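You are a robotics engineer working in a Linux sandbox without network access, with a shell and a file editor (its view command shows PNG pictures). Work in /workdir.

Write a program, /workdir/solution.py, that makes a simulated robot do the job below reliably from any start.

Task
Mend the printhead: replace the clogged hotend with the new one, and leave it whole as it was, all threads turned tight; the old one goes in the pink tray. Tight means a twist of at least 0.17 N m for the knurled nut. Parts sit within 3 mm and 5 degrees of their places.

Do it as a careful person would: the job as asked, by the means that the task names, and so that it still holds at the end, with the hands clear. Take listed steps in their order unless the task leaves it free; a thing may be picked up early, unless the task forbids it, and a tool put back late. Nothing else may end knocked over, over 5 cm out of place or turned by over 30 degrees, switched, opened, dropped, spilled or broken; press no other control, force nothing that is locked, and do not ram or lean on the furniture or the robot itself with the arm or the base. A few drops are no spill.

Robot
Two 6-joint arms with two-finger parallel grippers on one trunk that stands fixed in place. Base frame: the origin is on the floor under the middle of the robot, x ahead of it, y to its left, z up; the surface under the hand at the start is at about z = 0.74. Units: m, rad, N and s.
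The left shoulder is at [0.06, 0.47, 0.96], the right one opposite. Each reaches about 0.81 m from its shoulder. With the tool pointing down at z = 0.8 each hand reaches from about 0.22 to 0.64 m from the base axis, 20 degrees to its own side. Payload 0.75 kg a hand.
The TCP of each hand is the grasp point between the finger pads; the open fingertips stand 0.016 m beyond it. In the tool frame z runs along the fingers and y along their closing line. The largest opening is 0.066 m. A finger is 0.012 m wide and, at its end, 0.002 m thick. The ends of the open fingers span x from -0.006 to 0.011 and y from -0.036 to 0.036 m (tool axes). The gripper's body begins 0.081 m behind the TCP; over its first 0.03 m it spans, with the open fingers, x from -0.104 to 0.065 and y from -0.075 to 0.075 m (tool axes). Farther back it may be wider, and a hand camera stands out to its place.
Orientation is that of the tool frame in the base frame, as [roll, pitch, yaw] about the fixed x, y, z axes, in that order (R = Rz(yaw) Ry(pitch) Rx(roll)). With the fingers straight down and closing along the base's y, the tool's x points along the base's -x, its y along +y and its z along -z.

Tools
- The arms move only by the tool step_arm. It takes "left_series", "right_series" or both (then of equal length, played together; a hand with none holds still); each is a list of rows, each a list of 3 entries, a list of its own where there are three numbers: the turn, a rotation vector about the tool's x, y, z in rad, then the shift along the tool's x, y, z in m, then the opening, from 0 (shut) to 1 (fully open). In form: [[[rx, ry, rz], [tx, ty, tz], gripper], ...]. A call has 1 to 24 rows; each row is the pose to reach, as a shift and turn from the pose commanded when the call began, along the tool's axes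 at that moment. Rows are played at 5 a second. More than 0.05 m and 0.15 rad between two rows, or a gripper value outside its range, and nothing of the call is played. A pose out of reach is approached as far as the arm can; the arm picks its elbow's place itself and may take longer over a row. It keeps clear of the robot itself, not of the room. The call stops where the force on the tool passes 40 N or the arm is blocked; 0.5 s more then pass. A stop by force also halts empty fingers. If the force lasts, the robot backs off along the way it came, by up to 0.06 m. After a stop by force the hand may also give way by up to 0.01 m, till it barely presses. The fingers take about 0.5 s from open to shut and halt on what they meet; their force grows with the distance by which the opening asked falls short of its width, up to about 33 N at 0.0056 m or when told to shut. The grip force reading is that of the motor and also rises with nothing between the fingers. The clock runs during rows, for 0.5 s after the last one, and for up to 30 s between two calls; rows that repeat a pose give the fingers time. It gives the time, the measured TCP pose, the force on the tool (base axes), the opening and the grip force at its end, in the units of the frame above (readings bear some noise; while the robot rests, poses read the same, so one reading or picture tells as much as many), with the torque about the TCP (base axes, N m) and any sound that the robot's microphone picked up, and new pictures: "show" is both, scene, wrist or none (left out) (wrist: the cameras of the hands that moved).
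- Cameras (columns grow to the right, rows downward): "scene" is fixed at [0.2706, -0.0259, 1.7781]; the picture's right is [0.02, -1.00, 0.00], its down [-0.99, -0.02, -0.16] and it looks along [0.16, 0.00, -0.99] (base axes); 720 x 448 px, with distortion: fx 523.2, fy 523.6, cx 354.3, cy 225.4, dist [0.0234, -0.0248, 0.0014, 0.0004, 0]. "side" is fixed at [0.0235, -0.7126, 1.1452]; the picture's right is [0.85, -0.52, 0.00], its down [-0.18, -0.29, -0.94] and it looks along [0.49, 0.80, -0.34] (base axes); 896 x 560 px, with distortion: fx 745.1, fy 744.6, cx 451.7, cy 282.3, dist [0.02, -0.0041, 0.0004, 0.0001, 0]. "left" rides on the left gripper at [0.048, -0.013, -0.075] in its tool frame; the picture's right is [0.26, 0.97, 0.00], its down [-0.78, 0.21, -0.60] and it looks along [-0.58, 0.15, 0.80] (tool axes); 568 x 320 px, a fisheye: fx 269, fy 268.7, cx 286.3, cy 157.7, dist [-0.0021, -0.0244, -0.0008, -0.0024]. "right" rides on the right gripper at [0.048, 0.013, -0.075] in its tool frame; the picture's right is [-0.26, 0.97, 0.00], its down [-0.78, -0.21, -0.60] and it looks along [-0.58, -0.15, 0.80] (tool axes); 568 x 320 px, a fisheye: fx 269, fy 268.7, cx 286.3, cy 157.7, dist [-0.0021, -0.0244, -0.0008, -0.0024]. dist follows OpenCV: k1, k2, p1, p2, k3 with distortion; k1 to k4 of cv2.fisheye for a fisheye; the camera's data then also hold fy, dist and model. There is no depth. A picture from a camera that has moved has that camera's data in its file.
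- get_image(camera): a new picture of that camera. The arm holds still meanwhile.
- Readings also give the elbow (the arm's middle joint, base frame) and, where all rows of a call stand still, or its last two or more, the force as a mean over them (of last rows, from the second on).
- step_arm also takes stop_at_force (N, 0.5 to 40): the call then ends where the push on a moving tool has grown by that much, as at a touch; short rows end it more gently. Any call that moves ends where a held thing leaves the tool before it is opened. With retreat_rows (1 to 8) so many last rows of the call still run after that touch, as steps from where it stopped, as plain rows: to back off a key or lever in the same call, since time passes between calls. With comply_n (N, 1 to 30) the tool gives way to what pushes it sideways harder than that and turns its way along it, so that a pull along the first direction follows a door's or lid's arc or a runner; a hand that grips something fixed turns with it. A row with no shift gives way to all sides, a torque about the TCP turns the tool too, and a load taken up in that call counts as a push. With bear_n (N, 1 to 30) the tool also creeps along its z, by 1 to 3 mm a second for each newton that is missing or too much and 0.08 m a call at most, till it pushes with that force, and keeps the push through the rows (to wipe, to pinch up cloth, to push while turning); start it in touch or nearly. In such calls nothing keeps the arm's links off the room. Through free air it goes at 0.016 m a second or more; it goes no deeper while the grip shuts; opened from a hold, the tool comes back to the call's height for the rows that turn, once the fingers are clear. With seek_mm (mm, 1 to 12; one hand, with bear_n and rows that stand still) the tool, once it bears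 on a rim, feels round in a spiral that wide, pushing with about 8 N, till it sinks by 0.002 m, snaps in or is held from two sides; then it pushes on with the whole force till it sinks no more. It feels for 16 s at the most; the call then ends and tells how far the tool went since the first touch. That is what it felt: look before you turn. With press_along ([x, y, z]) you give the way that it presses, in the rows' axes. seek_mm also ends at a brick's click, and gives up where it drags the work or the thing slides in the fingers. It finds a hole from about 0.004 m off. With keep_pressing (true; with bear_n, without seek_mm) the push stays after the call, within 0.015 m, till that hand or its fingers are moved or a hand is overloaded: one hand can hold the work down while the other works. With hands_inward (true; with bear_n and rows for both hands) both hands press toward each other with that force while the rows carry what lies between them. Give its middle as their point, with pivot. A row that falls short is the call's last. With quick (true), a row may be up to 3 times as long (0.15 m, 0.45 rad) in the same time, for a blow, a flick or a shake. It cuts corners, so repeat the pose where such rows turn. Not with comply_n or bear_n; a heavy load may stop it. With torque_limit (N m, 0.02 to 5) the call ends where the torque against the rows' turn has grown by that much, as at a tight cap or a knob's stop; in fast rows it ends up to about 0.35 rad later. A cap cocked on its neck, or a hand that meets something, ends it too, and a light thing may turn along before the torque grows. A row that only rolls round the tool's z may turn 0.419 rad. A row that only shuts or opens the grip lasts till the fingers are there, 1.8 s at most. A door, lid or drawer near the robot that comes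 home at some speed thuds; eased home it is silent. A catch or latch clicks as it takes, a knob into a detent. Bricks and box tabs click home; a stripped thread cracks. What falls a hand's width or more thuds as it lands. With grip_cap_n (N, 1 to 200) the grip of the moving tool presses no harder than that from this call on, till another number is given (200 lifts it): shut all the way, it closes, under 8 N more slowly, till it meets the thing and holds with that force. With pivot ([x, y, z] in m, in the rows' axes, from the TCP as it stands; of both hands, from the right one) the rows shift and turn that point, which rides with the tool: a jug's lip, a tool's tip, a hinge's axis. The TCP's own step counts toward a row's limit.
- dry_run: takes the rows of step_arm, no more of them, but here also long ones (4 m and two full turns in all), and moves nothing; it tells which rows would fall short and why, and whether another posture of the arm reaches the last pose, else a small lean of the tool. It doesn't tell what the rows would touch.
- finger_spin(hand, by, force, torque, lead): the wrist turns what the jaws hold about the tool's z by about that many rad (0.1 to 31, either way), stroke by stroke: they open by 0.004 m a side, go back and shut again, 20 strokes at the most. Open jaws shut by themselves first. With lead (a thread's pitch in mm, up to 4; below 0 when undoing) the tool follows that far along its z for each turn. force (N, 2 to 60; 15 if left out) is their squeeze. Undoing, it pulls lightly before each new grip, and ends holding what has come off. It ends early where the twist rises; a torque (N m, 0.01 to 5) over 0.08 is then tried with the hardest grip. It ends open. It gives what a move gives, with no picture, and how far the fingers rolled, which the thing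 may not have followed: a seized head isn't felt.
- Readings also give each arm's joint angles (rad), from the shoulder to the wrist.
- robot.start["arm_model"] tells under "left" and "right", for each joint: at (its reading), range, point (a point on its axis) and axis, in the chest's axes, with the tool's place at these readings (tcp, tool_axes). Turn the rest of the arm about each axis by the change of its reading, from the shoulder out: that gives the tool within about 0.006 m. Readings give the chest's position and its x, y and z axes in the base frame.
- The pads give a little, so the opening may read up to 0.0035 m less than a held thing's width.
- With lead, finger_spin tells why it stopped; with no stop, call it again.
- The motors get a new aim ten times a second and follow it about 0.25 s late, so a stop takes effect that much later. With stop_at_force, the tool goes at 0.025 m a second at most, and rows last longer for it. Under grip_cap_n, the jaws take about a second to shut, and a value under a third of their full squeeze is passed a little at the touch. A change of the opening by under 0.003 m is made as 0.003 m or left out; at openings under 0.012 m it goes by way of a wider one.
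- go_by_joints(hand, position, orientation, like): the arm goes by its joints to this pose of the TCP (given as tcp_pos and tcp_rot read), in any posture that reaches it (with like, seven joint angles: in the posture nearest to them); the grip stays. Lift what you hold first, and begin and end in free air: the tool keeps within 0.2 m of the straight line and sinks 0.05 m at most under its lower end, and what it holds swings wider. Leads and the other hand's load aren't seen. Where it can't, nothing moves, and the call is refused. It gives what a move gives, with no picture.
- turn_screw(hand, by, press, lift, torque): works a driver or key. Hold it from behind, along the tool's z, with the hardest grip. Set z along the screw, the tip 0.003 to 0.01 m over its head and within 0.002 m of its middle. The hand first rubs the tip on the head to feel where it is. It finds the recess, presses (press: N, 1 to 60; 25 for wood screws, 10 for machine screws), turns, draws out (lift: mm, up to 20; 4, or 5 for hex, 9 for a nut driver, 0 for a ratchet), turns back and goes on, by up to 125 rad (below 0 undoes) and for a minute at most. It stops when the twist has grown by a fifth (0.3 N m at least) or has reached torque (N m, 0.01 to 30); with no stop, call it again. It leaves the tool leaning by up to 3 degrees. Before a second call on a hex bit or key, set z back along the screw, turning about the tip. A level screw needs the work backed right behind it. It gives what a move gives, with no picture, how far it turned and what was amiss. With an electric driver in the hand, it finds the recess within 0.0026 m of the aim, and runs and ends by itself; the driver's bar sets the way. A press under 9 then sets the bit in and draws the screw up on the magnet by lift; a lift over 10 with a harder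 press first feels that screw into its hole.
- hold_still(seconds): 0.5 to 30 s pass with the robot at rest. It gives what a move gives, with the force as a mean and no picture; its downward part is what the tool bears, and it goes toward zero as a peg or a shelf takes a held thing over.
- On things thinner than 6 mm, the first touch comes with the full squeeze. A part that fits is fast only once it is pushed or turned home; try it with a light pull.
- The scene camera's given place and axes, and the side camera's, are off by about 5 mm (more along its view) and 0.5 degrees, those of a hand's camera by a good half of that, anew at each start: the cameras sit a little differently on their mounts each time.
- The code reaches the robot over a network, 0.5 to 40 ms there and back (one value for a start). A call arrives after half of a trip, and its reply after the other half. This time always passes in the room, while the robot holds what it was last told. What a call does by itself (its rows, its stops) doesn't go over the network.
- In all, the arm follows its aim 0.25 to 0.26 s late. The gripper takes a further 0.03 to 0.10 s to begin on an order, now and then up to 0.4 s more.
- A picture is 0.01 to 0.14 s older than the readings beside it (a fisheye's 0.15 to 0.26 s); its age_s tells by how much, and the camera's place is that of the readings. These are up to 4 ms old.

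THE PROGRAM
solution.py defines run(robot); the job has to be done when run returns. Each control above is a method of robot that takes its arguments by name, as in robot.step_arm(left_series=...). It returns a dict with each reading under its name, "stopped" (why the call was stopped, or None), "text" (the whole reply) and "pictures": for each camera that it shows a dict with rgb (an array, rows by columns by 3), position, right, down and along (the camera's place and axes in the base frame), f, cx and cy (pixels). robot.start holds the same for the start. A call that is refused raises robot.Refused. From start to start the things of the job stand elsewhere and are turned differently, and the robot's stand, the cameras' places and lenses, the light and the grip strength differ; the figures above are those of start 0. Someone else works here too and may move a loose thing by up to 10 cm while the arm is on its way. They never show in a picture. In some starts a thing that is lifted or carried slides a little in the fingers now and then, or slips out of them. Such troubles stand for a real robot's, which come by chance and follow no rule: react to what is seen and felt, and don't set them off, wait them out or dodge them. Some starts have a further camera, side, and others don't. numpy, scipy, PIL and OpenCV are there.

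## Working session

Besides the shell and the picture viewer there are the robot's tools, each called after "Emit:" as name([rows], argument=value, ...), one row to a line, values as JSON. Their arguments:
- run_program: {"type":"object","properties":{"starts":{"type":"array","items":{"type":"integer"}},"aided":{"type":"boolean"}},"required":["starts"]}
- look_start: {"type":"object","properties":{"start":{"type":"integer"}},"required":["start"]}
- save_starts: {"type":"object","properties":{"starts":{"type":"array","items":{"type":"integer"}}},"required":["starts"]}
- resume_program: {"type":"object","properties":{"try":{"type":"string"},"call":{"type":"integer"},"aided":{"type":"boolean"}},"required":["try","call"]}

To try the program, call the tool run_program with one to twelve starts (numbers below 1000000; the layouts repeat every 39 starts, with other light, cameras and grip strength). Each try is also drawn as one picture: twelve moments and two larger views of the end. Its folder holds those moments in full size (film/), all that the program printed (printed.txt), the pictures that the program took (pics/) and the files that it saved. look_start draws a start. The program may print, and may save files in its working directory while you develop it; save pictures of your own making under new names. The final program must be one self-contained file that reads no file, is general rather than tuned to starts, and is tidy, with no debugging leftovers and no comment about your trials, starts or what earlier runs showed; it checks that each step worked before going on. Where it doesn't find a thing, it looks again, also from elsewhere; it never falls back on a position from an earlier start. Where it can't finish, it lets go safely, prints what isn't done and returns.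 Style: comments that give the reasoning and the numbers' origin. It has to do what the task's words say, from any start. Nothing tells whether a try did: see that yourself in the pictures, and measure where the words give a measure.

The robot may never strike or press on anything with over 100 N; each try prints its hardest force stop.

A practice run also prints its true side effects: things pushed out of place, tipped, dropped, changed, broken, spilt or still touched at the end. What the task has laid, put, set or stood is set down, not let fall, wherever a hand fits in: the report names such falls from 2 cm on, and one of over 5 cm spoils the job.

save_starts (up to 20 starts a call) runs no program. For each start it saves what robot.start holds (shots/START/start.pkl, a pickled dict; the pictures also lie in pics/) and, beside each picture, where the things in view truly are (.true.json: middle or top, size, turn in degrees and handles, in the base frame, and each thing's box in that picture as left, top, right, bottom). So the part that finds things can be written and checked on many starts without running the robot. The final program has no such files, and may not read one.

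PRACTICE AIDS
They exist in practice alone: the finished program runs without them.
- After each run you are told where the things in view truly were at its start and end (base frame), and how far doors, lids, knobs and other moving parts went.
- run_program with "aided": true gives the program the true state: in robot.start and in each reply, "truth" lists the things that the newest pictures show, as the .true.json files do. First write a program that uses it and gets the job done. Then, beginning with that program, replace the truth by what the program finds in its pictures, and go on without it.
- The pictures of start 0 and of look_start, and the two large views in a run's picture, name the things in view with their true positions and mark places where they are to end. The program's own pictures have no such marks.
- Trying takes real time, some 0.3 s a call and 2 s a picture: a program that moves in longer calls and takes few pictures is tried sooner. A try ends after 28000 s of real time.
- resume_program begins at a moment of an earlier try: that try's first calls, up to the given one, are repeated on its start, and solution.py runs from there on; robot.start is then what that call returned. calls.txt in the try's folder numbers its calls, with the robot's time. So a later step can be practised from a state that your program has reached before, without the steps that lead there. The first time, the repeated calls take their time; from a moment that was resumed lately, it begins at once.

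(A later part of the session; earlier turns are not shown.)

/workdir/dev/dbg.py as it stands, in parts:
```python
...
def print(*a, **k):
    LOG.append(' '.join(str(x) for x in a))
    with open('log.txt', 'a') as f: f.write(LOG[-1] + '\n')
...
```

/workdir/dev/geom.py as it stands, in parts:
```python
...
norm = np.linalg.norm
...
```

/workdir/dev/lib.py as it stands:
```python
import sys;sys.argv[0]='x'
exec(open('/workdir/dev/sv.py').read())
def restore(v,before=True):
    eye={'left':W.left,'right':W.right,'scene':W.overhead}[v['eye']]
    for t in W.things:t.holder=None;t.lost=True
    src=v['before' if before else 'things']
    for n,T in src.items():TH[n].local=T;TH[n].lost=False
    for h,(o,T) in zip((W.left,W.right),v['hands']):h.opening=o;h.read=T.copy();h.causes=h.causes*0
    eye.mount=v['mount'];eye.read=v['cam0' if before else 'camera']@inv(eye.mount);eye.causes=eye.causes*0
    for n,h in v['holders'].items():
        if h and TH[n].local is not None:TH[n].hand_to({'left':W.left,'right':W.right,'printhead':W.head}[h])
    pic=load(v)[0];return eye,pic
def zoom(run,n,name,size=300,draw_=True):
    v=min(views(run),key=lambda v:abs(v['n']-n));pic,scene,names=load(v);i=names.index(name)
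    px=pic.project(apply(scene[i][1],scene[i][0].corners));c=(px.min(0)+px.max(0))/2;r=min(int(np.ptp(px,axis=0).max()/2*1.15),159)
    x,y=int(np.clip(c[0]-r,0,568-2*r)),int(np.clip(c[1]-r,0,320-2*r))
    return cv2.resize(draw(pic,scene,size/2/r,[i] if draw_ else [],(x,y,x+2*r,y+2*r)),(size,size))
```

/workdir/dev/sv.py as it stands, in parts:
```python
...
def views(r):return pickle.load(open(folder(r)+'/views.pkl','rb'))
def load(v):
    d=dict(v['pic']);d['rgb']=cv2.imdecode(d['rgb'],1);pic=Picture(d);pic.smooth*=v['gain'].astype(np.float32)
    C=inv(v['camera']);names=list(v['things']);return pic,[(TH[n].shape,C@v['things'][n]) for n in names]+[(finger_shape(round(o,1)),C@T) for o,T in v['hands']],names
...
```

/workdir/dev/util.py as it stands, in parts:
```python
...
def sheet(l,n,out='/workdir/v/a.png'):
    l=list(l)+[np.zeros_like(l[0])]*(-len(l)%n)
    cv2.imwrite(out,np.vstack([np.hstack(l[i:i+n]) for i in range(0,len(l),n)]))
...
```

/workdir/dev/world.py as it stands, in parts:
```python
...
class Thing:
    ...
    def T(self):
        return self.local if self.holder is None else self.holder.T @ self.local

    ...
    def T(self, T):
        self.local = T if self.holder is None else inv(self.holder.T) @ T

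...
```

```bash
cd /workdir; ls runs | tail -30; for s in runs/038_*; do echo "## $s"; grep -h "!!\|DROP" $s/log.txt | cut -c1-130 | head -14; done
```

```text
035_start398
035_start399
035_start400
035_start401
035_start403
036_start31
037_start392
037_start443
037_start444
037_start446
037_start447
037_start450
037_start451
037_start452
037_start453
037_start455
037_start456
037_start459
038_start457
038_start458
038_start461
038_start462
038_start463
038_start464
038_start465
038_start470
038_start471
038_start472
038_start473
038_start474
## runs/038_start457
DROPS [(np.str_('fan duct'), np.int64(0)), (np.str_('right nut'), np.int64(0))]
DROP 60 fan duct [ -60.9 -117.1   85.1]
  62 !! the fan duct slipped out of the fingers 
DROP 265 right nut [-1.4 -0.3 64.3]
  267 !! the right nut slipped out of the fingers 
## runs/038_start458
DROPS [(np.str_('left nut'), np.int64(0)), (np.str_('clogged hotend'), np.int64(0))]
DROP 155 left nut [-72.  -25.2  71.6]
  157 !! the left nut slipped out of the fingers 
DROP 290 clogged hotend [ 10.5 -18.   70.4]
  292 !! the clogged hotend slipped out of the fingers 
  458 !! the left nut is not seen on its stud 
  486 !! the left nut is not seen on its stud 
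  511 !! the left nut is not seen on its stud 
  523 !! the left nut is not seen on its stud 
  538 !! the left nut is not seen on its stud 
  551 !! the left nut is not seen on its stud 
  563 !! the left nut is not seen on its stud 
  576 !! the left nut is not seen on its stud 
## runs/038_start461
DROPS [(np.str_('left nut'), np.int64(1)), (np.str_('right nut'), np.int64(0))]
DROP 281 right nut [-28.1 -69.1  74.9]
  283 !! the right nut slipped out of the fingers 
  448 !! the clamp bar does not go into its place 
DROP 490 left nut [-58.7  -3.9  84.1]
  492 !! the left nut slipped out of the fingers 
## runs/038_start462
DROPS [(np.str_('left nut'), np.int64(0)), (np.str_('clamp bar'), np.int64(0))]
DROP 159 left nut [-119.7  -39.    78.5]
  161 !! the left nut slipped out of the fingers 
DROP 283 clamp bar [-225.5   38.3   72.2]
  285 !! the clamp bar slipped out of the fingers 
  378 !! the fingers closed to 0 mm on the clamp bar 
## runs/038_start463
DROPS [(np.str_('cover'), np.int64(1)), (np.str_('fan duct'), np.int64(1))]
DROP 761 fan duct [-55.3 -31.8  82.1]
  763 !! the fan duct slipped out of the fingers 
DROP 801 cover [-127.9   54.1   78.2]
  803 !! the cover slipped out of the fingers 
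  863 !! the cover was not found 
  933 !! a place is out of the left arm's reach 
  935 !! a place is out of the left arm's reach 
  937 !! a place is out of the left arm's reach 
  939 !! a place is out of the left arm's reach 
  941 !! a place is out of the left arm's reach 
  943 !! a place is out of the left arm's reach 
## runs/038_start464
DROPS [(np.str_('right nut'), np.int64(1)), (np.str_('left nut'), np.int64(1))]
DROP 380 left nut [-34.4  -0.6  83.2]
  382 !! the left nut slipped out of the fingers 
DROP 560 right nut [-62.7  63.5  81.9]
  562 !! the right nut slipped out of the fingers 
## runs/038_start465
DROPS [(np.str_('clogged hotend'), np.int64(0)), (np.str_('cover'), np.int64(0))]
DROP 42 cover [-31.   12.3  81.9]
  44 !! the cover slipped out of the fingers 
DROP 331 clogged hotend [124.1 -66.8  78.2]
  333 !! the clogged hotend slipped out of the fingers 
  836 !! the cover was not found 
  969 !! the cover is not lying still 
  1002 !! a place is out of the left arm's reach 
  1005 !! a place is out of the left arm's reach 
  1007 !! a place is out of the left arm's reach 
  1009 !! a place is out of the left arm's reach 
  1011 !! a place is out of the left arm's reach 
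  1013 !! a place is out of the left arm's reach 
## runs/038_start470
DROPS [(np.str_('clogged hotend'), np.int64(1)), (np.str_('fan duct'), np.int64(0))]
DROP 59 fan duct [-194.6  -73.2   80.1]
  61 !! the fan duct slipped out of the fingers 
  279 !! the right nut slipped out of the fingers 
DROP 388 clogged hotend [126.6 -88.5  38.6]
  390 !! the clogged hotend slipped out of the fingers 
  481 !! the new hotend does not go into its place 
  529 !! a place is out of the left arm's reach 
## runs/038_start471
DROPS [(np.str_('new hotend'), np.int64(0)), (np.str_('clogged hotend'), np.int64(1))]
  284 !! the clamp bar slipped out of the fingers 
  300 !! the fingers closed to 0 mm on the clamp bar 
DROP 374 clogged hotend [ 219.1 -102.    60. ]
  376 !! the clogged hotend slipped out of the fingers 
  384 !! a place is out of the left arm's reach 
  386 !! a place is out of the left arm's reach 
  388 !! a place is out of the left arm's reach 
  390 !! a place is out of the left arm's reach 
  392 !! a place is out of the left arm's reach 
  394 !! a place is out of the left arm's reach 
  396 !! a place is out of the left arm's reach 
## runs/038_start472
DROPS [(np.str_('cover'), np.int64(1)), (np.str_('clogged hotend'), np.int64(0))]
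DROP 311 clogged hotend [ 94.3 -73.   76.8]
  313 !! the clogged hotend slipped out of the fingers 
  340 !! the left arm was stopped: out of reach 
  341 !! the left arm was stopped: out of reach 
  342 !! the left arm was stopped: out of reach 
  343 !! the left arm was stopped: out of reach 
  344 !! the left arm was stopped: out of reach 
  345 !! the left arm was stopped: out of reach 
  346 !! the left arm was stopped: out of reach 
## runs/038_start473
DROPS [(np.str_('cover'), np.int64(1)), (np.str_('left nut'), np.int64(0))]
DROP 158 left nut [-63.2 -22.2  78.4]
  160 !! the left nut slipped out of the fingers 
  166 !! a place is out of the left arm's reach 
  168 !! a place is out of the left arm's reach 
  170 !! a place is out of the left arm's reach 
  172 !! a place is out of the left arm's reach 
  174 !! a place is out of the left arm's reach 
  176 !! a place is out of the left arm's reach 
  178 !! a place is out of the left arm's reach 
## runs/038_start474
DROPS [(np.str_('fan duct'), np.int64(0)), (np.str_('clamp bar'), np.int64(0))]
DROP 59 fan duct [ -50.  -101.9   83.8]
  61 !! the fan duct slipped out of the fingers 
DROP 288 clamp bar [-24.8 -13.   68.1]
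  290 !! the clamp bar slipped out of the fingers 
```

```bash
cd /workdir; grep -n "found\|DROP\|!!\|truth" runs/038_start458/log.txt | cut -c1-220 | head -30; echo; sed -n '/DROP 158/,/  170 !!/p' runs/038_start473/log.txt | cut -c1-220; grep -B6 -A8 "slipped" runs/037_start447/log.txt | cut -c1-200; grep -B6 -A8 "279 !!" runs/038_start470/log.txt | cut -c1-200;  grep -B6 -A8 "284 !!" runs/038_start471/log.txt | cut -c1-200
```

```text
4:DROPS [(np.str_('left nut'), np.int64(0)), (np.str_('clogged hotend'), np.int64(0))]
5:  3 found printhead 0.75 0 [454.5  89.3  -0.   -0.   -0.  -90.6]
7:  4 found tray 0.96 0 [268.9 -79.4   0.   -0.    0.  180. ]
8:  4 found new hotend 0.53 1 [-190.   -62.4    0.    -0.    -0.  -151. ]
9:   truth new hotend [-194.5  -23.4    8. ] -47/0; fan duct [ -0.2 -43.   52. ] 0/0; head cover [-0.9 -0.  53. ] 0/0; clogged hotend [ -0.6 -18.   36. ] 0/0; scrap tray [270.5 -77.3  10. ] 0/0
15:  9 found new hotend 0.88 1 [-180.8  -10.4   -0.4    1.3   -0.6  -48.4]
17:   truth print head kit board [-0.9 -0.  -1. ] 0/0
39:   truth clamp bar [ 0.1  0.  49. ] 0/0; knurled nut [-33.9  -0.6  61. ] 1/0; head cover [-180.3   77.9   24. ] 0/0; print head kit board [ 0.1  0.  -1. ] 0/0
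49:   truth fan duct [-121.8 -120.1    8. ] 0/0
73:DROP 155 left nut [-72.  -25.2  71.6]
74:  157 !! the left nut slipped out of the fingers 
77:  162 found left nut 0.89 2 [-104.9  -29.6    0.     0.     0.    84.8]
79:   truth new hotend [-195.  -20.    8.] -48/0; clamp bar [ 0.  0. 49.] 0/0; fan duct [-124. -118.    8.] -1/0; knurled nut [-106.  -26.    7.] 188/180; knurled nut [34.  0. 61.] 0/0; head cover [-179.   81.   24.] -1/
112:   truth clamp bar [-1.  0. 49.] 0/0; knurled nut [-231. -109.    7.] -13/0
121:   truth new hotend [-194.  -20.    8.] -48/0; clamp bar [-298.   14.    4.] 0/0; fan duct [-123. -118.    8.] -1/0; knurled nut [-230. -109.    7.] -13/0; head cover [-178.   81.   24.] -1/0; clogged hotend [  0. -1
130:DROP 290 clogged hotend [ 10.5 -18.   70.4]
131:  292 !! the clogged hotend slipped out of the fingers 
134:  297 found clogged hotend 0.80 0 [ -4.1 -37.4  42.8  20.6  85.7 -26.2]
147:  321 found clogged hotend 0.91 0 [-275.1  -69.9    4.     3.     8.   -46.4]
162:  355 found clogged hotend 0.96 0 [123.  -87.8  -0.4  -1.4  -0.4 -42.4]
173:   truth clogged hotend [269. -83.  12.] 210/180; scrap tray [269. -82.  10.] 0/0
188:   truth new hotend [  0. -18.  36.] 0/0; clamp bar [-299.   14.    4.] 0/0
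200:   truth clamp bar [ 0.  1. 49.] 0/0
227:  458 !! the left nut is not seen on its stud 
230:  463 found left nut 0.75 1 [-35.3  -1.4  53.   -0.    0.   -3.2]
256:  486 !! the left nut is not seen on its stud 
259:  491 found left nut 0.74 0 [-34.9  -1.9  53.   -0.    0.    0.2]
284:  511 !! the left nut is not seen on its stud 
287:  516 found left nut 0.78 0 [-34.2  -1.2  53.   -0.    0.    1.5]
296:  523 !! the left nut is not seen on its stud 

DROP 158 left nut [-63.2 -22.2  78.4]
  160 !! the left nut slipped out of the fingers 
    163 l tray 0.68/42 [-1.8  0.1  0.  -0.   0.   0.1] cov 0.92/798 duct 0.85/536 nR 0.78/203 bar 0.63/137 old 0.55/158 brd 0.87/394 head 0.89/1236 | cam 1.9 0.8 w 0.84 m 1065
    165 l cov 0.86/355 duct 0.82/486 nR 0.85/217 bar 0.69/132 old 0.51/93 brd 0.81/314 head 0.87/997 | cam 1.0 0.2 w 0.81 m 981
  165 found left nut 0.75 1 [-29.1 -11.6  61.8 -51.3   1.2   3.2]
  165 seat left nut [  4.8 -11.    8.8 -51.3   1.4   2.8]
  166 !! a place is out of the left arm's reach 
    168 l tray 0.62/38 [-1.7  0.1  0.   0.   0.   0.1] cov 0.90/774 duct 0.87/531 nL 0.40/78 [-2.9 -2.   0.   0.   0.   0.1] nR 0.82/214 bar 0.68/122 old 0.48/141 brd 0.89/413 head 0.89/1213 | cam 1.1 0.1 w 0.82 m 1080
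  168 !! a place is out of the left arm's reach 
    170 l tray 0.63/40 [-1.9  0.1  0.   0.   0.   0.2] cov 0.90/769 duct 0.86/521 nL 0.39/77 [-2.9 -2.   0.   0.   0.   0.1] nR 0.82/214 bar 0.62/112 old 0.56/182 brd 0.89/417 head 0.88/1195 | cam 0.5 0.1 w 0.81 m 1098
  170 !! a place is out of the left arm's reach 
  137 lifted [ 1.7  1.1 14.6  0.5  1.2 -0.2]
    139 l new 0.92/271 [ 1.5 -1.9  0.  -0.   0.  -0.4] cov 0.57/76 nR 0.91/39 bar 0.60/81 old 0.62/156 nL 0.68/173 brd 0.97/242 head 0.77/503 | cam 0.7 0.1 w 0.76 m 873
    139 l new 0.92/270 [ 1.5 -1.9  0.  -0.   0.  -0.4] cov 0.57/76 nR 0.91/39 bar 0.60/81 old 0.62/157 nL 0.70/166 [-0.5  0.9 -1.1 -0.9 -0.1  0.1] brd 0.96/241 head 0.77/508 | cam 0.7 0.1 w 0.76 m 871
    139 l new 0.92/271 [ 1.5 -1.9  0.  -0.  -0.  -0.4] cov 0.57/76 nR 0.91/39 bar 0.60/80 old 0.62/156 nL 0.67/133 brd 0.97/242 head 0.77/502 | cam 0.7 0.1 w 0.76 m 844
  139 place left nut 4.94 [-120.    10.     0.     0.    -0.    -0.4]
   [141] stopped in row 4 (left hand): the held thing left the tool; the commanded pose is now the measured one
  141 !! the left nut slipped out of the fingers 
    144 l cov 0.90/826 duct 0.95/20 nR 0.77/203 bar 0.61/130 old 0.52/164 brd 0.86/383 head 0.88/1240 | cam 1.5 0.9 w 0.82 m 867
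    146 l new 0.84/48 cov 0.90/414 duct 0.92/529 brd 0.90/237 head 0.83/584 | cam 0.7 0.1 w 0.87 m 752
  146 found left nut 0.86 0 [-153.4   39.3    0.    -0.    -0.    87.7]
  146 seat left nut [-119.9   39.2  -53.    -0.    -0.    87.4]
   truth new hotend [-115.3  -87.     8. ] 204/0; fan duct [-208.7  -10.7    8. ] 1/0; knurled nut [-152.8   41.4    7. ] 91/180; head cover [-176.6   76.2   24. ] 0/0; clogged hotend [  0.2 -18.   36
== 5 call 146 t 255 cpu 44: take the right nut off
    148 l new 0.91/188 [ 0.6 -2.6 -0.  -0.   0.  -0.2] duct 0.87/467 [-1.   1.1  0.   0.  -0.   1. ] nL 0.69/87 [ 1.6 -4.5  0.   0.   0.  -0. ] nR 0.76/188 bar 0.79/200 old 0.57/187 brd 0.95/310 head 
    150 l new 0.97/183 [ 0.7 -3.   0.  -0.   0.  -0.3] cov 0.18/2 duct 0.82/351 [-0.6  2.   0.   0.   0.   0.8] nL 0.43/69 [ 1.1 -4.9  0.   0.   0.   0. ] nR 0.66/170 bar 0.89/217 old 0.56/117 brd 0.8
    276 l cov 0.94/499 [-0.7  2.7 -0.  -0.   0.   0. ] duct 0.92/120 bar 0.72/83 old 0.59/44 nR 0.58/144 brd 0.79/121 head 0.64/600 | cam 0.8 0.4 w 0.73 m 688
    276 l cov 0.92/527 [-0.7  2.6  0.   0.  -0.   0. ] duct 0.92/132 bar 0.71/73 old 0.64/48 nR 0.71/122 [ 0.2 -0.8  1.4  0.8  0.5 -0. ] brd 0.79/122 head 0.65/614 | cam 0.8 0.4 w 0.75 m 701
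  276 lifted [ 1.7  1.5 17.9 -0.5  1.1 -0.4]
    278 l cov 0.94/526 [-0.4  2.4 -0.  -0.   0.  -0.1] duct 0.91/121 bar 0.53/62 old 0.79/44 nR 0.74/131 brd 0.79/121 head 0.68/653 | cam 0.3 0.1 w 0.76 m 695
  278 place right nut 4.25 [-120.    80.     0.    -0.     0.     0.6]
   [279] stopped in row 2 (left hand): the held thing left the tool; the commanded pose is now the measured one
  279 !! the right nut slipped out of the fingers 
    282 l new 0.85/192 [-0.8 -3.8  0.  -0.   0.  -0.4] cov 0.91/58 [1.2 2.4 0.  0.  0.  0.5] nL 1.00/249 [ 1.5 -0.5  0.   0.   0.   0. ] bar 0.64/170 old 0.57/179 brd 0.91/390 head 0.84/1287 [ 1.7  0.
    284 l nL 0.95/234 [ 1.9 -0.9  0.   0.   0.   0. ] bar 0.62/173 old 0.52/179 brd 0.94/294 head 0.74/988 | cam 0.6 0.1 w 0.74 m 728
  284 found right nut 0.85 1 [29.2  0.7 58.5 -0.  -0.   2.5]
  284 seat right nut [-0.4  0.1  5.5 -0.   0.   1.9]
    287 l new 0.46/161 [ 0.  -7.2  0.  -0.  -0.  -0.4] cov 0.96/591 [ 0.1  2.6  0.  -0.   0.   0.2] duct 0.96/145 nL 0.87/220 nR 0.55/135 bar 0.92/237 old 0.69/203 brd 0.92/234 head 0.77/901 | cam 1.9
    289 l new 0.25/89 [-1.  -2.6  0.   0.   0.  -0.1] cov 0.93/524 [-0.3  2.6  0.  -0.  -0.  -0.1] duct 0.80/82 [-1.1  2.4  0.   0.   0.  -0.3] nL 0.86/216 nR 0.46/109 bar 0.86/207 old 0.53/105 brd 0.
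    292 l tray 0.87/107 [-2.6 -0.9 -0.  -0.  -0.  -0.1] nL 0.88/134 bar 0.71/47 old 0.69/160 nR 0.79/188 brd 1.00/65 head 0.77/703 | cam 0.4 0.3 w 0.77 m 721
  292 nut [33.7 -0.5 58.3] head [-3.9 -2.8 -0.   0.   0.   0.9]
    276 l new 0.58/256 [-1.4 -2.3  0.   0.   0.  -0.3] cov 0.55/315 [-0.9  3.4 -0.   0.  -0.   0.1] nL 0.88/237 bar 0.86/226 old 0.58/201 brd 0.80/218 head 0.73/699 | cam 1.6 0.7 w 0.68 m 995
    278 l new 0.53/220 [-1.4 -2.2  0.  -0.  -0.  -1. ] cov 0.40/51 nL 0.88/237 bar 0.86/253 old 0.48/125 brd 0.79/169 head 0.75/582 | cam 1.1 0.3 w 0.69 m 818
  280 settle 2 [-0.5 -1.3 -0.8 -0.1  0.3  0.3] [ 0.  -0.4  2.4  0.3  0.1  0. ]
    283 l new 0.41/142 [-0.1 -1.5  0.   0.   0.   0.2] cov 0.50/159 nL 0.85/190 old 0.62/206 bar 0.79/262 [-0.3 -0.1 -0.2  0.1  1.9  0. ] brd 0.86/130 head 0.82/584 | cam 0.3 0.1 w 0.69 m 858
  283 place clamp bar 31.03 [-310.   50.    0.    0.   -0.   -0.]
   [284] stopped in row 2 (left hand): the held thing left the tool; the commanded pose is now the measured one
  284 !! the clamp bar slipped out of the fingers 
    287 l new 0.91/272 [-0.5 -1.4  0.   0.  -0.  -0.5] duct 0.97/560 old 0.57/407 brd 0.85/364 head 0.78/1240 [ 1.4  1.3 -0.  -0.  -0.   0.2] | cam 2.4 0.5 w 0.78 m 816
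    289 l new 0.89/68 [-0.2 -2.2  0.   0.   0.  -0.1] duct 0.84/451 old 0.56/399 brd 0.69/241 head 0.75/1114 | cam 0.9 0.2 w 0.71 m 627
  289 found clamp bar 0.75 0 [  1.7 -22.1  45.7  12.7   3.4   1.3]
  289 seat clamp bar [  3.2 -22.9   1.7  12.7   3.4   1.3]
    292 l new 0.41/180 cov 0.62/503 [-0.9  2.   0.  -0.  -0.   0.2] nL 0.91/244 nR 0.95/112 old 0.71/425 bar 0.75/226 [-0.9 -2.   2.3 -4.6  0.8 -1. ] brd 0.78/191 head 0.79/669 [-2.1 -0.3  0.  -0.  -0
    294 l new 0.48/224 [-1.1 -1.7  0.   0.   0.   0.7] cov 0.44/45 nL 0.90/249 nR 0.93/80 old 0.78/353 bar 0.68/260 [ 0.5  1.3 -1.5  0.8  3.4  0.1] brd 0.67/115 head 0.71/632 | cam 0.8 0.1 w 0.69 m 88
  298 settle 4 [-1.3  3.4 -3.8  0.8  3.6 -0.2] [ 0.2 -0.8  0.3  0.4  1.8 -0. ]
  300 !! the fingers closed to 0 mm on the clamp bar 
```

```bash
cd /workdir; grep "truth\|!!\|== 1[01]" runs/037_start447/log.txt | cut -c1-260 | tail -16; ls runs/037_start447 | head -30; grep -i "nut" runs/037_start447/*.txt | grep -v "^runs/037_start447/log" | cut -c1-300 | head; sed -n '/== 10/,/  463 found/p' runs/038_start458/log.txt | cut -c1-200
```

```text
  141 !! the left nut slipped out of the fingers 
   truth new hotend [-115.3  -87.     8. ] 204/0; fan duct [-208.7  -10.7    8. ] 1/0; knurled nut [-152.8   41.4    7. ] 91/180; head cover [-176.6   76.2   24. ] 0/0; clogged hotend [  0.2 -18.   36. ] 0/0; print head kit board [ 0.8 -0.  -1. ] 0/0; scrap tr
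   truth new hotend [-115.2  -86.     8. ] 204/0; fan duct [-207.7  -10.8    8. ] 1/0; knurled nut [-227.7  -68.1    7. ] -57/0
   truth clamp bar [-258.5 -119.1    4. ] 0/0
   truth clogged hotend [269.2 -79.4  12. ] 60/0
   truth new hotend [  0.2 -18.   36. ] 0/0
   truth 
== 10 call 358 t 567 cpu 68: tighten the left nut
  397 !! the fingers have strayed from the left nut 
   truth clamp bar [ 0.8 -1.  49. ] 0/0; fan duct [-207.7  -11.8    8. ] 0/0; knurled nut [-32.3  -2.9  66. ] -57/153; head cover [-175.6   76.2   24. ] 0/0; clogged hotend [269.2 -80.4  12. ] 60/0; print head kit board [ 0.8 -1.  -1. ] 0/0; scrap tray [271.1 
== 11 call 461 t 766 cpu 89: tighten the right nut
   truth new hotend [ -0.8 -18.   36. ] 0/0; fan duct [-208.7  -11.7    8. ] 0/0; knurled nut [-33.3  -1.8  66. ] -59/157; knurled nut [33.8 -0.2 61. ] -87/0; clogged hotend [268.2 -80.4  12. ] 60/0; print head kit board [-0.2 -1.  -1. ] 0/0; scrap tray [270.2
   truth 
   truth fan duct [ -0.7 -43.   52. ] -1/0
   truth 
   truth 
calls.txt
film
film.png
log.txt
pics
printed.txt
solution.py
state00.pkl
state01.pkl
state02.pkl
state03.pkl
state04.pkl
state05.pkl
state06.pkl
state07.pkl
state08.pkl
state09.pkl
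state10.pkl
state11.pkl
state12.pkl
state13.pkl
state14.pkl
state15.pkl
views.pkl
== 10 call 431 t 705 cpu 138: tighten the left nut
    436 l new 0.80/120 cov 0.94/636 [-1.8  0.1  0.  -0.   0.   0.2] duct 0.94/46 bar 0.83/186 nL 0.73/154 [ 0.1  0.9  0.   0.   0.  -6. ] brd 0.85/191 head 0.64/466 | cam 1.4 0.4 w 0.79 m 886
    438 l new 0.73/147 cov 0.96/222 duct 0.82/160 bar 0.75/50 nL 0.43/91 [-0.1  1.7  0.   0.   0.   0. ] brd 0.92/49 head 0.66/359 | cam 0.6 0.3 w 0.71 m 686
    438 l new 0.73/150 cov 0.96/225 duct 0.82/159 bar 0.69/46 nL 0.34/87 brd 0.94/50 head 0.66/360 | cam 0.6 0.3 w 0.68 m 672
    438 l new 0.74/148 cov 0.96/222 duct 0.82/159 bar 0.75/50 nL 0.34/82 [-0.1  1.7  0.   0.   0.  -0.8] brd 0.92/49 head 0.67/361 | cam 0.6 0.3 w 0.69 m 675
    438 l new 0.73/147 cov 0.96/222 duct 0.82/161 bar 0.73/49 nL 0.46/92 [-0.1  1.3  0.  -0.   0.   2.8] brd 0.92/49 head 0.67/360 | cam 0.8 0.4 w 0.71 m 688
    438 l new 0.11/27 cov 0.36/35 bar 0.03/2 nL 0.17/33 [ 4.3  7.8  0.  -0.   0.  -2.5] brd 0.20/7 head 0.23/78 | cam 6.2 3.1 w 0.18 m 41
  441 settle 3 [ 0.6  1.9  0.6 -0.3 -0.  -0.3] [-0.3 -0.5 -0.4 -0.7  0.1  0. ]
    446 l new 0.81/114 duct 0.75/403 bar 0.85/94 nL 0.46/90 [-1.2 -0.4 -1.2  1.2  0.2  0. ] brd 0.92/290 head 0.82/1078 | cam 1.6 0.5 w 0.78 m 711
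    446 l new 0.83/118 duct 0.76/405 bar 0.85/94 nL 0.54/132 [-1.8 -1.  -1.5  0.8  0.1 -0. ] brd 0.92/290 head 0.82/1087 | cam 1.6 0.5 w 0.79 m 747
    446 l new 0.79/119 duct 0.76/404 bar 0.85/94 nL 0.51/118 [-1.7 -0.3 -1.2 -0.3 -1.1 -0.1] brd 0.92/290 head 0.82/1085 | cam 1.6 0.5 w 0.78 m 732
    448 l new 0.70/161 duct 0.81/325 [ 0.3  1.5  0.   0.  -0.   0.4] bar 0.85/52 [-0.6 -1.7  0.   0.   0.   0.2] nL 0.60/150 brd 0.90/285 head 0.78/977 | cam 0.3 0.1 w 0.77 m 746
    448 l new 0.70/160 duct 0.81/326 [ 0.3  1.5  0.   0.  -0.   0.4] bar 0.81/52 [-0.6 -1.6  0.  -0.   0.   0.2] nL 0.56/134 [-0.4 -0.6 -1.   1.  -0.   0.1] brd 0.90/285 head 0.78/975 | cam 0.3 0.1 w 
    448 l new 0.72/163 duct 0.81/325 [0.3 1.5 0.  0.  0.  0.4] bar 0.86/51 [-0.6 -1.6  0.  -0.   0.   0.2] nL 0.56/111 brd 0.90/285 head 0.78/972 | cam 0.3 0.1 w 0.77 m 721
  451 settle 3 [ 1.2 -1.2  1.1  0.1 -1.   0. ] [ 0.2 -0.4  0.2  0.4 -0.8  0.3]
  452 insert [-0.7  1.   4.3 -0.   0.   0.4]
    453 l new 0.67/131 duct 0.72/200 [ 0.3  1.8  0.  -0.  -0.   0.1] bar 0.15/8 nL 0.57/144 brd 0.91/280 head 0.81/919 | cam 0.2 0.1 w 0.75 m 658
    453 l new 0.66/129 duct 0.72/202 [ 0.3  1.8  0.  -0.  -0.   0.1] bar 0.14/8 nL 0.54/133 [-1.  -0.7 -1.5  0.7 -0.2 -0. ] brd 0.91/280 head 0.81/917 | cam 0.2 0.1 w 0.75 m 646
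    453 l new 0.64/128 duct 0.72/202 [ 0.3  1.8  0.  -0.  -0.   0.1] bar 0.17/9 nL 0.60/122 [ 0.1  0.2  1.7 -0.4  0.5 -0. ] brd 0.91/280 head 0.82/921 | cam 0.2 0.1 w 0.76 m 646
  453 inserted [-0.3  0.8  3.9 -0.6  0.1  0.5]
    458 l new 0.73/209 cov 0.77/49 [-0.2  2.1  0.  -0.  -0.  -0. ] duct 0.93/313 nR 0.96/247 bar 0.59/83 nL 0.24/60 brd 0.83/197 head 0.83/600 [-0.4 -1.7  0.  -0.  -0.  -0.3] | cam 1.0 0.6 w 0.76 m 95
    458 l new 0.73/210 cov 0.80/51 [-0.2  2.3  0.  -0.   0.  -0. ] duct 0.92/310 nR 0.95/246 bar 0.69/81 nL 0.41/97 [ 1.7 -1.3 -3.1  0.   0.  -0. ] brd 0.83/197 head 0.84/625 [-0.5 -1.6  0.  -0.  -0. 
    458 l new 0.72/206 cov 0.77/49 [-0.2  2.1  0.  -0.   0.  -0. ] duct 0.93/312 nR 0.96/247 bar 0.60/85 nL 0.21/42 brd 0.83/196 head 0.84/603 [-0.4 -1.7  0.  -0.  -0.  -0.3] | cam 1.0 0.6 w 0.77 m 94
    458 l new 0.73/207 cov 0.74/49 duct 0.93/315 nR 0.96/248 bar 0.72/88 nL 0.62/148 [ 1.5 -1.1 -8.   0.   0.   0. ] brd 0.85/201 head 0.83/636 [-0.4 -2.9 -0.  -0.  -0.  -0.4] | cam 2.1 0.7 w 0.81 m 1
    458 l new 0.73/210 cov 0.76/50 duct 0.93/313 nR 0.96/247 bar 0.68/81 nL 0.64/140 [ 1.7 -1.2 -7.7  0.   0.   0. ] brd 0.84/200 head 0.84/645 [-0.4 -2.9 -0.   0.   0.  -0.4] | cam 6.2 2.4 w 0.82 m 1
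  458 nut [-34.    0.   59.2] head [ 1.7 -0.8 -0.   0.  -0.   0.2]
  458 !! the left nut is not seen on its stud 
    461 l tray 0.68/30 new 0.77/277 cov 0.95/793 bar 0.59/152 brd 0.86/397 head 0.84/1239 | cam 1.7 0.7 w 0.84 m 795
    463 l new 0.78/166 cov 0.94/684 bar 0.48/97 brd 0.68/205 head 0.82/1082 | cam 1.4 0.4 w 0.80 m 665
  463 found left nut 0.75 1 [-35.3  -1.4  53.   -0.    0.   -3.2]
```

```bash
cd /workdir; cat > /tmp/z.py <<'E'
exec(open('/workdir/dev/lib.py').read())
ims=[]
for r,n in [((38,458),162),((37,447),146),((38,458),463),((38,473),165)]:
    ims+=[zoom(r,n,'left nut',260,False)]
for v in views((37,447)):
    if 'left nut' in v['things'] and v['n']>400 and v['eye']=='left' and len(ims)<12 and v['n']%2==0:
        try: ims.append(zoom((37,447),v['n'],'left nut',260,False))
        except Exception as e: pass
sheet(ims,4)
E
python3 /tmp/z.py
```

```text
(no output)
```

View /workdir/v/a.png

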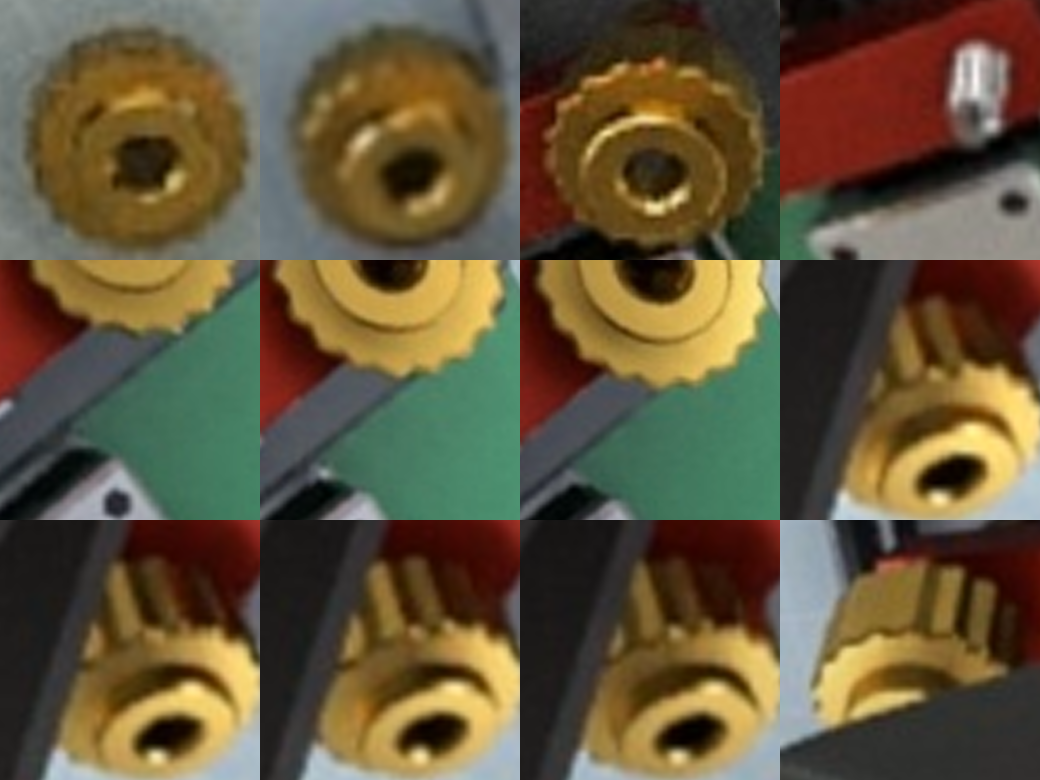

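```bash
cd /workdir; sed -n '/== 10/,/== 11/p' runs/037_start447/log.txt | grep -v "^    " | cut -c1-160 | head -90; tail -5 runs/037_start447/calls.txt | cut -c1-200; cat runs/037_start447/printed.txt | tail -20 | cut -c1-400
```

```text
== 10 call 358 t 567 cpu 68: tighten the left nut
  365 settle 1 [ 0.  -0.7 -2.8  0.  -0.3 -0.7] [ 0.2 -0.5 -1.8  0.  -0.3 -0.5]
  375 settle 3 [-2.4  1.3 -1.2  0.7  0.6  0.4] [ 0.4 -0.2  1.4  0.2 -0.3 -0.1]
  376 insert [ 3.   0.8 10.8  0.6 -0.5 -0.1]
  377 insert [ 2.9 -1.2  9.7  0.5  0.2 -0.5]
  385 settle 6 [-0.3 -1.   1.6 -0.6 -0.3  0. ] [ 0.4  0.3 -0.7 -0.3 -0.5  0.3]
  386 insert [-1.4  0.1  6.8 -0.4  0.3  0. ]
  387 inserted [ 3.   0.9 -0.7 -2.3 14.3  0.3]
  390 settle 1 [-1.6 -0.5  0.4  0.1  0.4 -0.3] [-0.2  0.  -0.1  0.4  0.2  0.3]
  391 insert [ 0.6  0.9  5.8  0.2 -0.2 -0.2]
  392 inserted [ 0.5  0.6  6.3  0.4 -0.8 -0.3]
  397 nut [-35.5   1.5  57.4] head [-0.  -0.6 -0.   0.   0.   0.2]
  397 seat left nut [-1.5  1.5  4.4  0.  -0.  -0. ]
  397 regrip [  1.   -7.5 -10.1  13.4   1.4  -0. ]
  397 !! the fingers have strayed from the left nut 
  406 settle 1 [ 1.2 -1.3 -1.7 -0.  -0.3  0.3] [ 0.6 -0.7  0.3  0.2 -0.   0. ]
  409 nut [-34.    1.   56.4] head [ 1.4 -0.5 -0.   0.   0.   0.1]
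  409 seat left nut [ 0.   1.   3.4 -0.  -0.   0. ]
  409 regrip [ 1.4 -2.  -0.  -0.5 -0.6  0. ]
  411 settle 2 [ 1.4 -2.  -0.  -0.5 -0.6  0. ] [ 0.1  0.9 -0.4  0.3 -0.2 -0.1]
  418 regrip [-1.6  0.1 -2.2  0.3 -0.1 -0. ]
  427 nut [-32.2   1.   51.2] head [ 1.9 -0.6 -0.   0.   0.   0. ]
  427 seat left nut [ 1.8  1.  -1.8 -0.  -0.   0. ]
  427 regrip [-0.5 -0.2 -1.6 -0.2  0.1 -0. ]
  430 slow 89.28 -0.70 -0.08
  432 slow 20.75 -0.60 -0.15
  434 slow -47.68 -0.68 -0.07
  436 slow -115.84 -0.99 -0.09
  438 slow -157.36 -0.80 -0.06
  443 nut [-33.2   1.1  50.8] head [ 2.1 -0.2 -0.   0.   0.  -0.1]
  443 seat left nut [ 0.8  1.1 -2.2 -0.  -0.   0. ]
  443 regrip [-1.5 -0.6  1.5 -0.6 -0.3  0. ]
  444 settle 1 [-1.5 -0.6  1.5 -0.6 -0.3  0. ] [ 0.1 -1.1  1.2 -0.6 -0.8  0.1]
  447 slow 88.74 -0.45 -0.04
  449 slow 20.55 -0.94 -0.11
  451 slow -47.69 -0.88 -0.07
   [453] stopped in row 11 (left hand): the torque grew by the amount asked; the commanded pose is now the measured one
  453 stop -76.57 -0.07
  455 tight -77.44 -1.29 -0.21 0.10 [-6.7  6.4  5.4]
  456 tight -78.80 -1.92 -0.30 0.21 [-6.6  5.   6. ]
  457 tight -79.99 -2.74 -0.39 0.34 [-7.5  5.6  6.7]
  461 seat left nut [ 0.7 -1.8  1.3  0.3 -0.2  0. ]
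   truth clamp bar [ 0.8 -1.  49. ] 0/0; fan duct [-207.7  -11.8    8. ] 0/0; knurled nut [-32.3  -2.9  66. ] -57/153; head cover [-175.6   76.2   24. ] 0/0; cl
== 11 call 461 t 766 cpu 89: tighten the right nut
612 996.7 s get_image
613 998.1 s step_arm
614 1003.0 s step_arm
615 1003.1 s get_image
616 1006.6 s step_arm
== finished call 616 t 1007 cpu 102 |  | troubles 2
```

```bash
cd /workdir; cat > dev/chk.py <<'E'
import sys,glob,pickle,numpy as np
def chk(f):
    V=pickle.load(open(f+'/views.pkl','rb'));V=[v for v in V if v['truth']]
    if not V:return 'no truth'
    def head(tr):
        b=[t for t in tr if t['name']=='printhead'][0];a=np.radians(b['yaw']);R=np.array([[np.cos(a),-np.sin(a),0],[np.sin(a),np.cos(a),0],[0,0,1]])
        return np.r_[np.array(b['centre'][:2])*1e3,749]+R@[0,-5,0],R,b['yaw']
    last={}
    for v in V:
        if not any(t['name']=='printhead' for t in v['truth']):continue
        p,R,y=head(v['truth'])
        for t in v['truth']:
            if 'centre' not in t:continue
            c=R.T@(np.array(t['centre'])*1e3-p);n=t['name']
            if n=='knurled nut':n+='L' if c[0]<0 else 'R'
            last[n]=(c,t['yaw']-y,t['tilt'],v['n'])
        hp,hy=p,y
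    p0,_,y0=head(V[0]['truth']);bad=[]
    want={'head cover':((0,0,53),180),'fan duct':((0,-43,52),180),'clamp bar':((0,0,48.5),180),'knurled nutL':((-34,0,60.5),0),'knurled nutR':((34,0,60.5),0),'new hotend':((0,-18,36),360)}
    worst=0
    for n,(c,per) in want.items():
        if n not in last:bad.append(n+' unseen');continue
        d=last[n][0]-c;a=(last[n][1]+per/2)%per-per/2 if per else 0;t=last[n][2];t=min(t,180-t) if n in('new hotend','clamp bar') else t
        worst=max(worst,np.linalg.norm(d))
        if np.linalg.norm(d)>2.8 or abs(a)>4 or t>4 or abs(d[2])>1.3:bad.append('%s %s %.0f/%.0f'%(n,d.round(1),a,last[n][2]))
        elif last[n][2]>90:bad.append('(%s flipped)'%n)
    d=last['clogged hotend'][0]-last['scrap tray'][0]
    if np.abs(d[:2]).max()>45 or d[2]>9:bad.append('old %s'%d.round())
    if np.linalg.norm(hp-p0)>20:bad.append('head moved %.0f'%np.linalg.norm(hp-p0))
    L=open(f+'/log.txt').read()
    return '%s worst %.1f troubles %d slips %d %s'%('ok ' if not [b for b in bad if b[0]!='('] and '== finished' in L else 'BAD',worst,L.count('!!'),L.count('slipped')-L.count('DROP '),'; '.join(bad))
for r in sys.argv[1:]:
    for f in sorted(glob.glob('/workdir/runs/%03d_*'%int(r))):print(f[14:],chk(f))
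E
python3 dev/chk.py 34 35 37 38 2>&1 | cut -c1-200
```

```text
034_start58 ok  worst 1.1 troubles 0 slips 0 
035_start1 ok  worst 1.1 troubles 0 slips 0 
035_start31 ok  worst 0.8 troubles 2 slips 0 
035_start311 ok  worst 1.1 troubles 1 slips 0 
035_start392 BAD worst 284.3 troubles 5 slips 0 head cover [-139.5  -81.4  -29. ] 89/0; fan duct [-118.3  122.9  -44. ] -90/0; clamp bar [-248.7 -130.4  -44.5] 0/0; knurled nutL [ -36.8 -119.3  -53.5]
035_start394 ok  worst 1.3 troubles 0 slips 0 
035_start396 ok  worst 1.2 troubles 0 slips 0 
035_start397 ok  worst 1.6 troubles 0 slips 0 
035_start398 ok  worst 1.0 troubles 0 slips 0 
035_start399 ok  worst 1.3 troubles 1 slips 1 
035_start400 ok  worst 1.1 troubles 0 slips 0 
035_start401 ok  worst 1.1 troubles 0 slips 0 
035_start403 ok  worst 1.4 troubles 0 slips 0 
037_start392 ok  worst 1.3 troubles 0 slips 0 
037_start443 ok  worst 1.1 troubles 0 slips 0 
037_start444 ok  worst 1.5 troubles 0 slips 0 
037_start446 ok  worst 1.1 troubles 0 slips 0 
037_start447 BAD worst 5.8 troubles 2 slips 1 knurled nutL [ 0.7 -1.8  5.5] 0/157
037_start450 ok  worst 1.2 troubles 0 slips 0 
037_start451 ok  worst 1.6 troubles 0 slips 0 
037_start452 ok  worst 1.5 troubles 0 slips 0 
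037_start453 ok  worst 1.6 troubles 0 slips 0 
037_start455 ok  worst 1.1 troubles 0 slips 0 
037_start456 ok  worst 1.1 troubles 0 slips 0 
037_start459 ok  worst 1.2 troubles 0 slips 0 
038_start457 ok  worst 1.1 troubles 2 slips 0 
038_start458 BAD worst 231.4 troubles 10 slips 0 head cover [-178.   81.  -29.] -1/0; fan duct [-124.  -75.  -44.] -1/0; knurled nutL [-197.  -109.   -53.5] 0/0; knurled nutR [-2.  -1.  18.5] 0/1
038_start461 ok  worst 1.2 troubles 3 slips 0 
038_start462 ok  worst 0.6 troubles 3 slips 0 (clamp bar flipped)
038_start463 BAD worst 171.1 troubles 9 slips 0 head cover [-124.8  112.6  -32. ] 3/90
038_start464 ok  worst 1.0 troubles 2 slips 0 
038_start465 BAD worst 119.8 troubles 10 slips 0 head cover [-111.6   38.1  -21. ] 30/180
038_start470 ok  worst 1.1 troubles 5 slips 1 (clamp bar flipped)
038_start471 BAD worst 285.7 troubles 10 slips 1 head cover [-275.  -72.  -29.] -1/0; fan duct [-137.  124.  -44.] 0/0; clamp bar [-58.  -99.  -44.5] 1/180; knurled nutL [ -87.  -100.   -53.5] 0/0; kn
038_start472 BAD worst 292.6 troubles 8 slips 0 head cover [-274.2  -97.8  -29. ] 0/0; fan duct [-62.9 -74.1 -44. ] -1/0; clamp bar [-149.5   89.4  -44.5] 0/0; knurled nutL [-86.9 -57.1 -53.5] 0/0; kn
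038_start473 BAD worst 239.9 troubles 8 slips 0 head cover [-176.2   80.9  -29. ] 0/0; fan duct [-140.5   35.6  -44. ] 0/0; knurled nutL [-72.9 -37.7 -48.5] 0/90; new hotend [-226.2  -75.   -28. ] -14
038_start474 ok  worst 1.4 troubles 2 slips 0 
```

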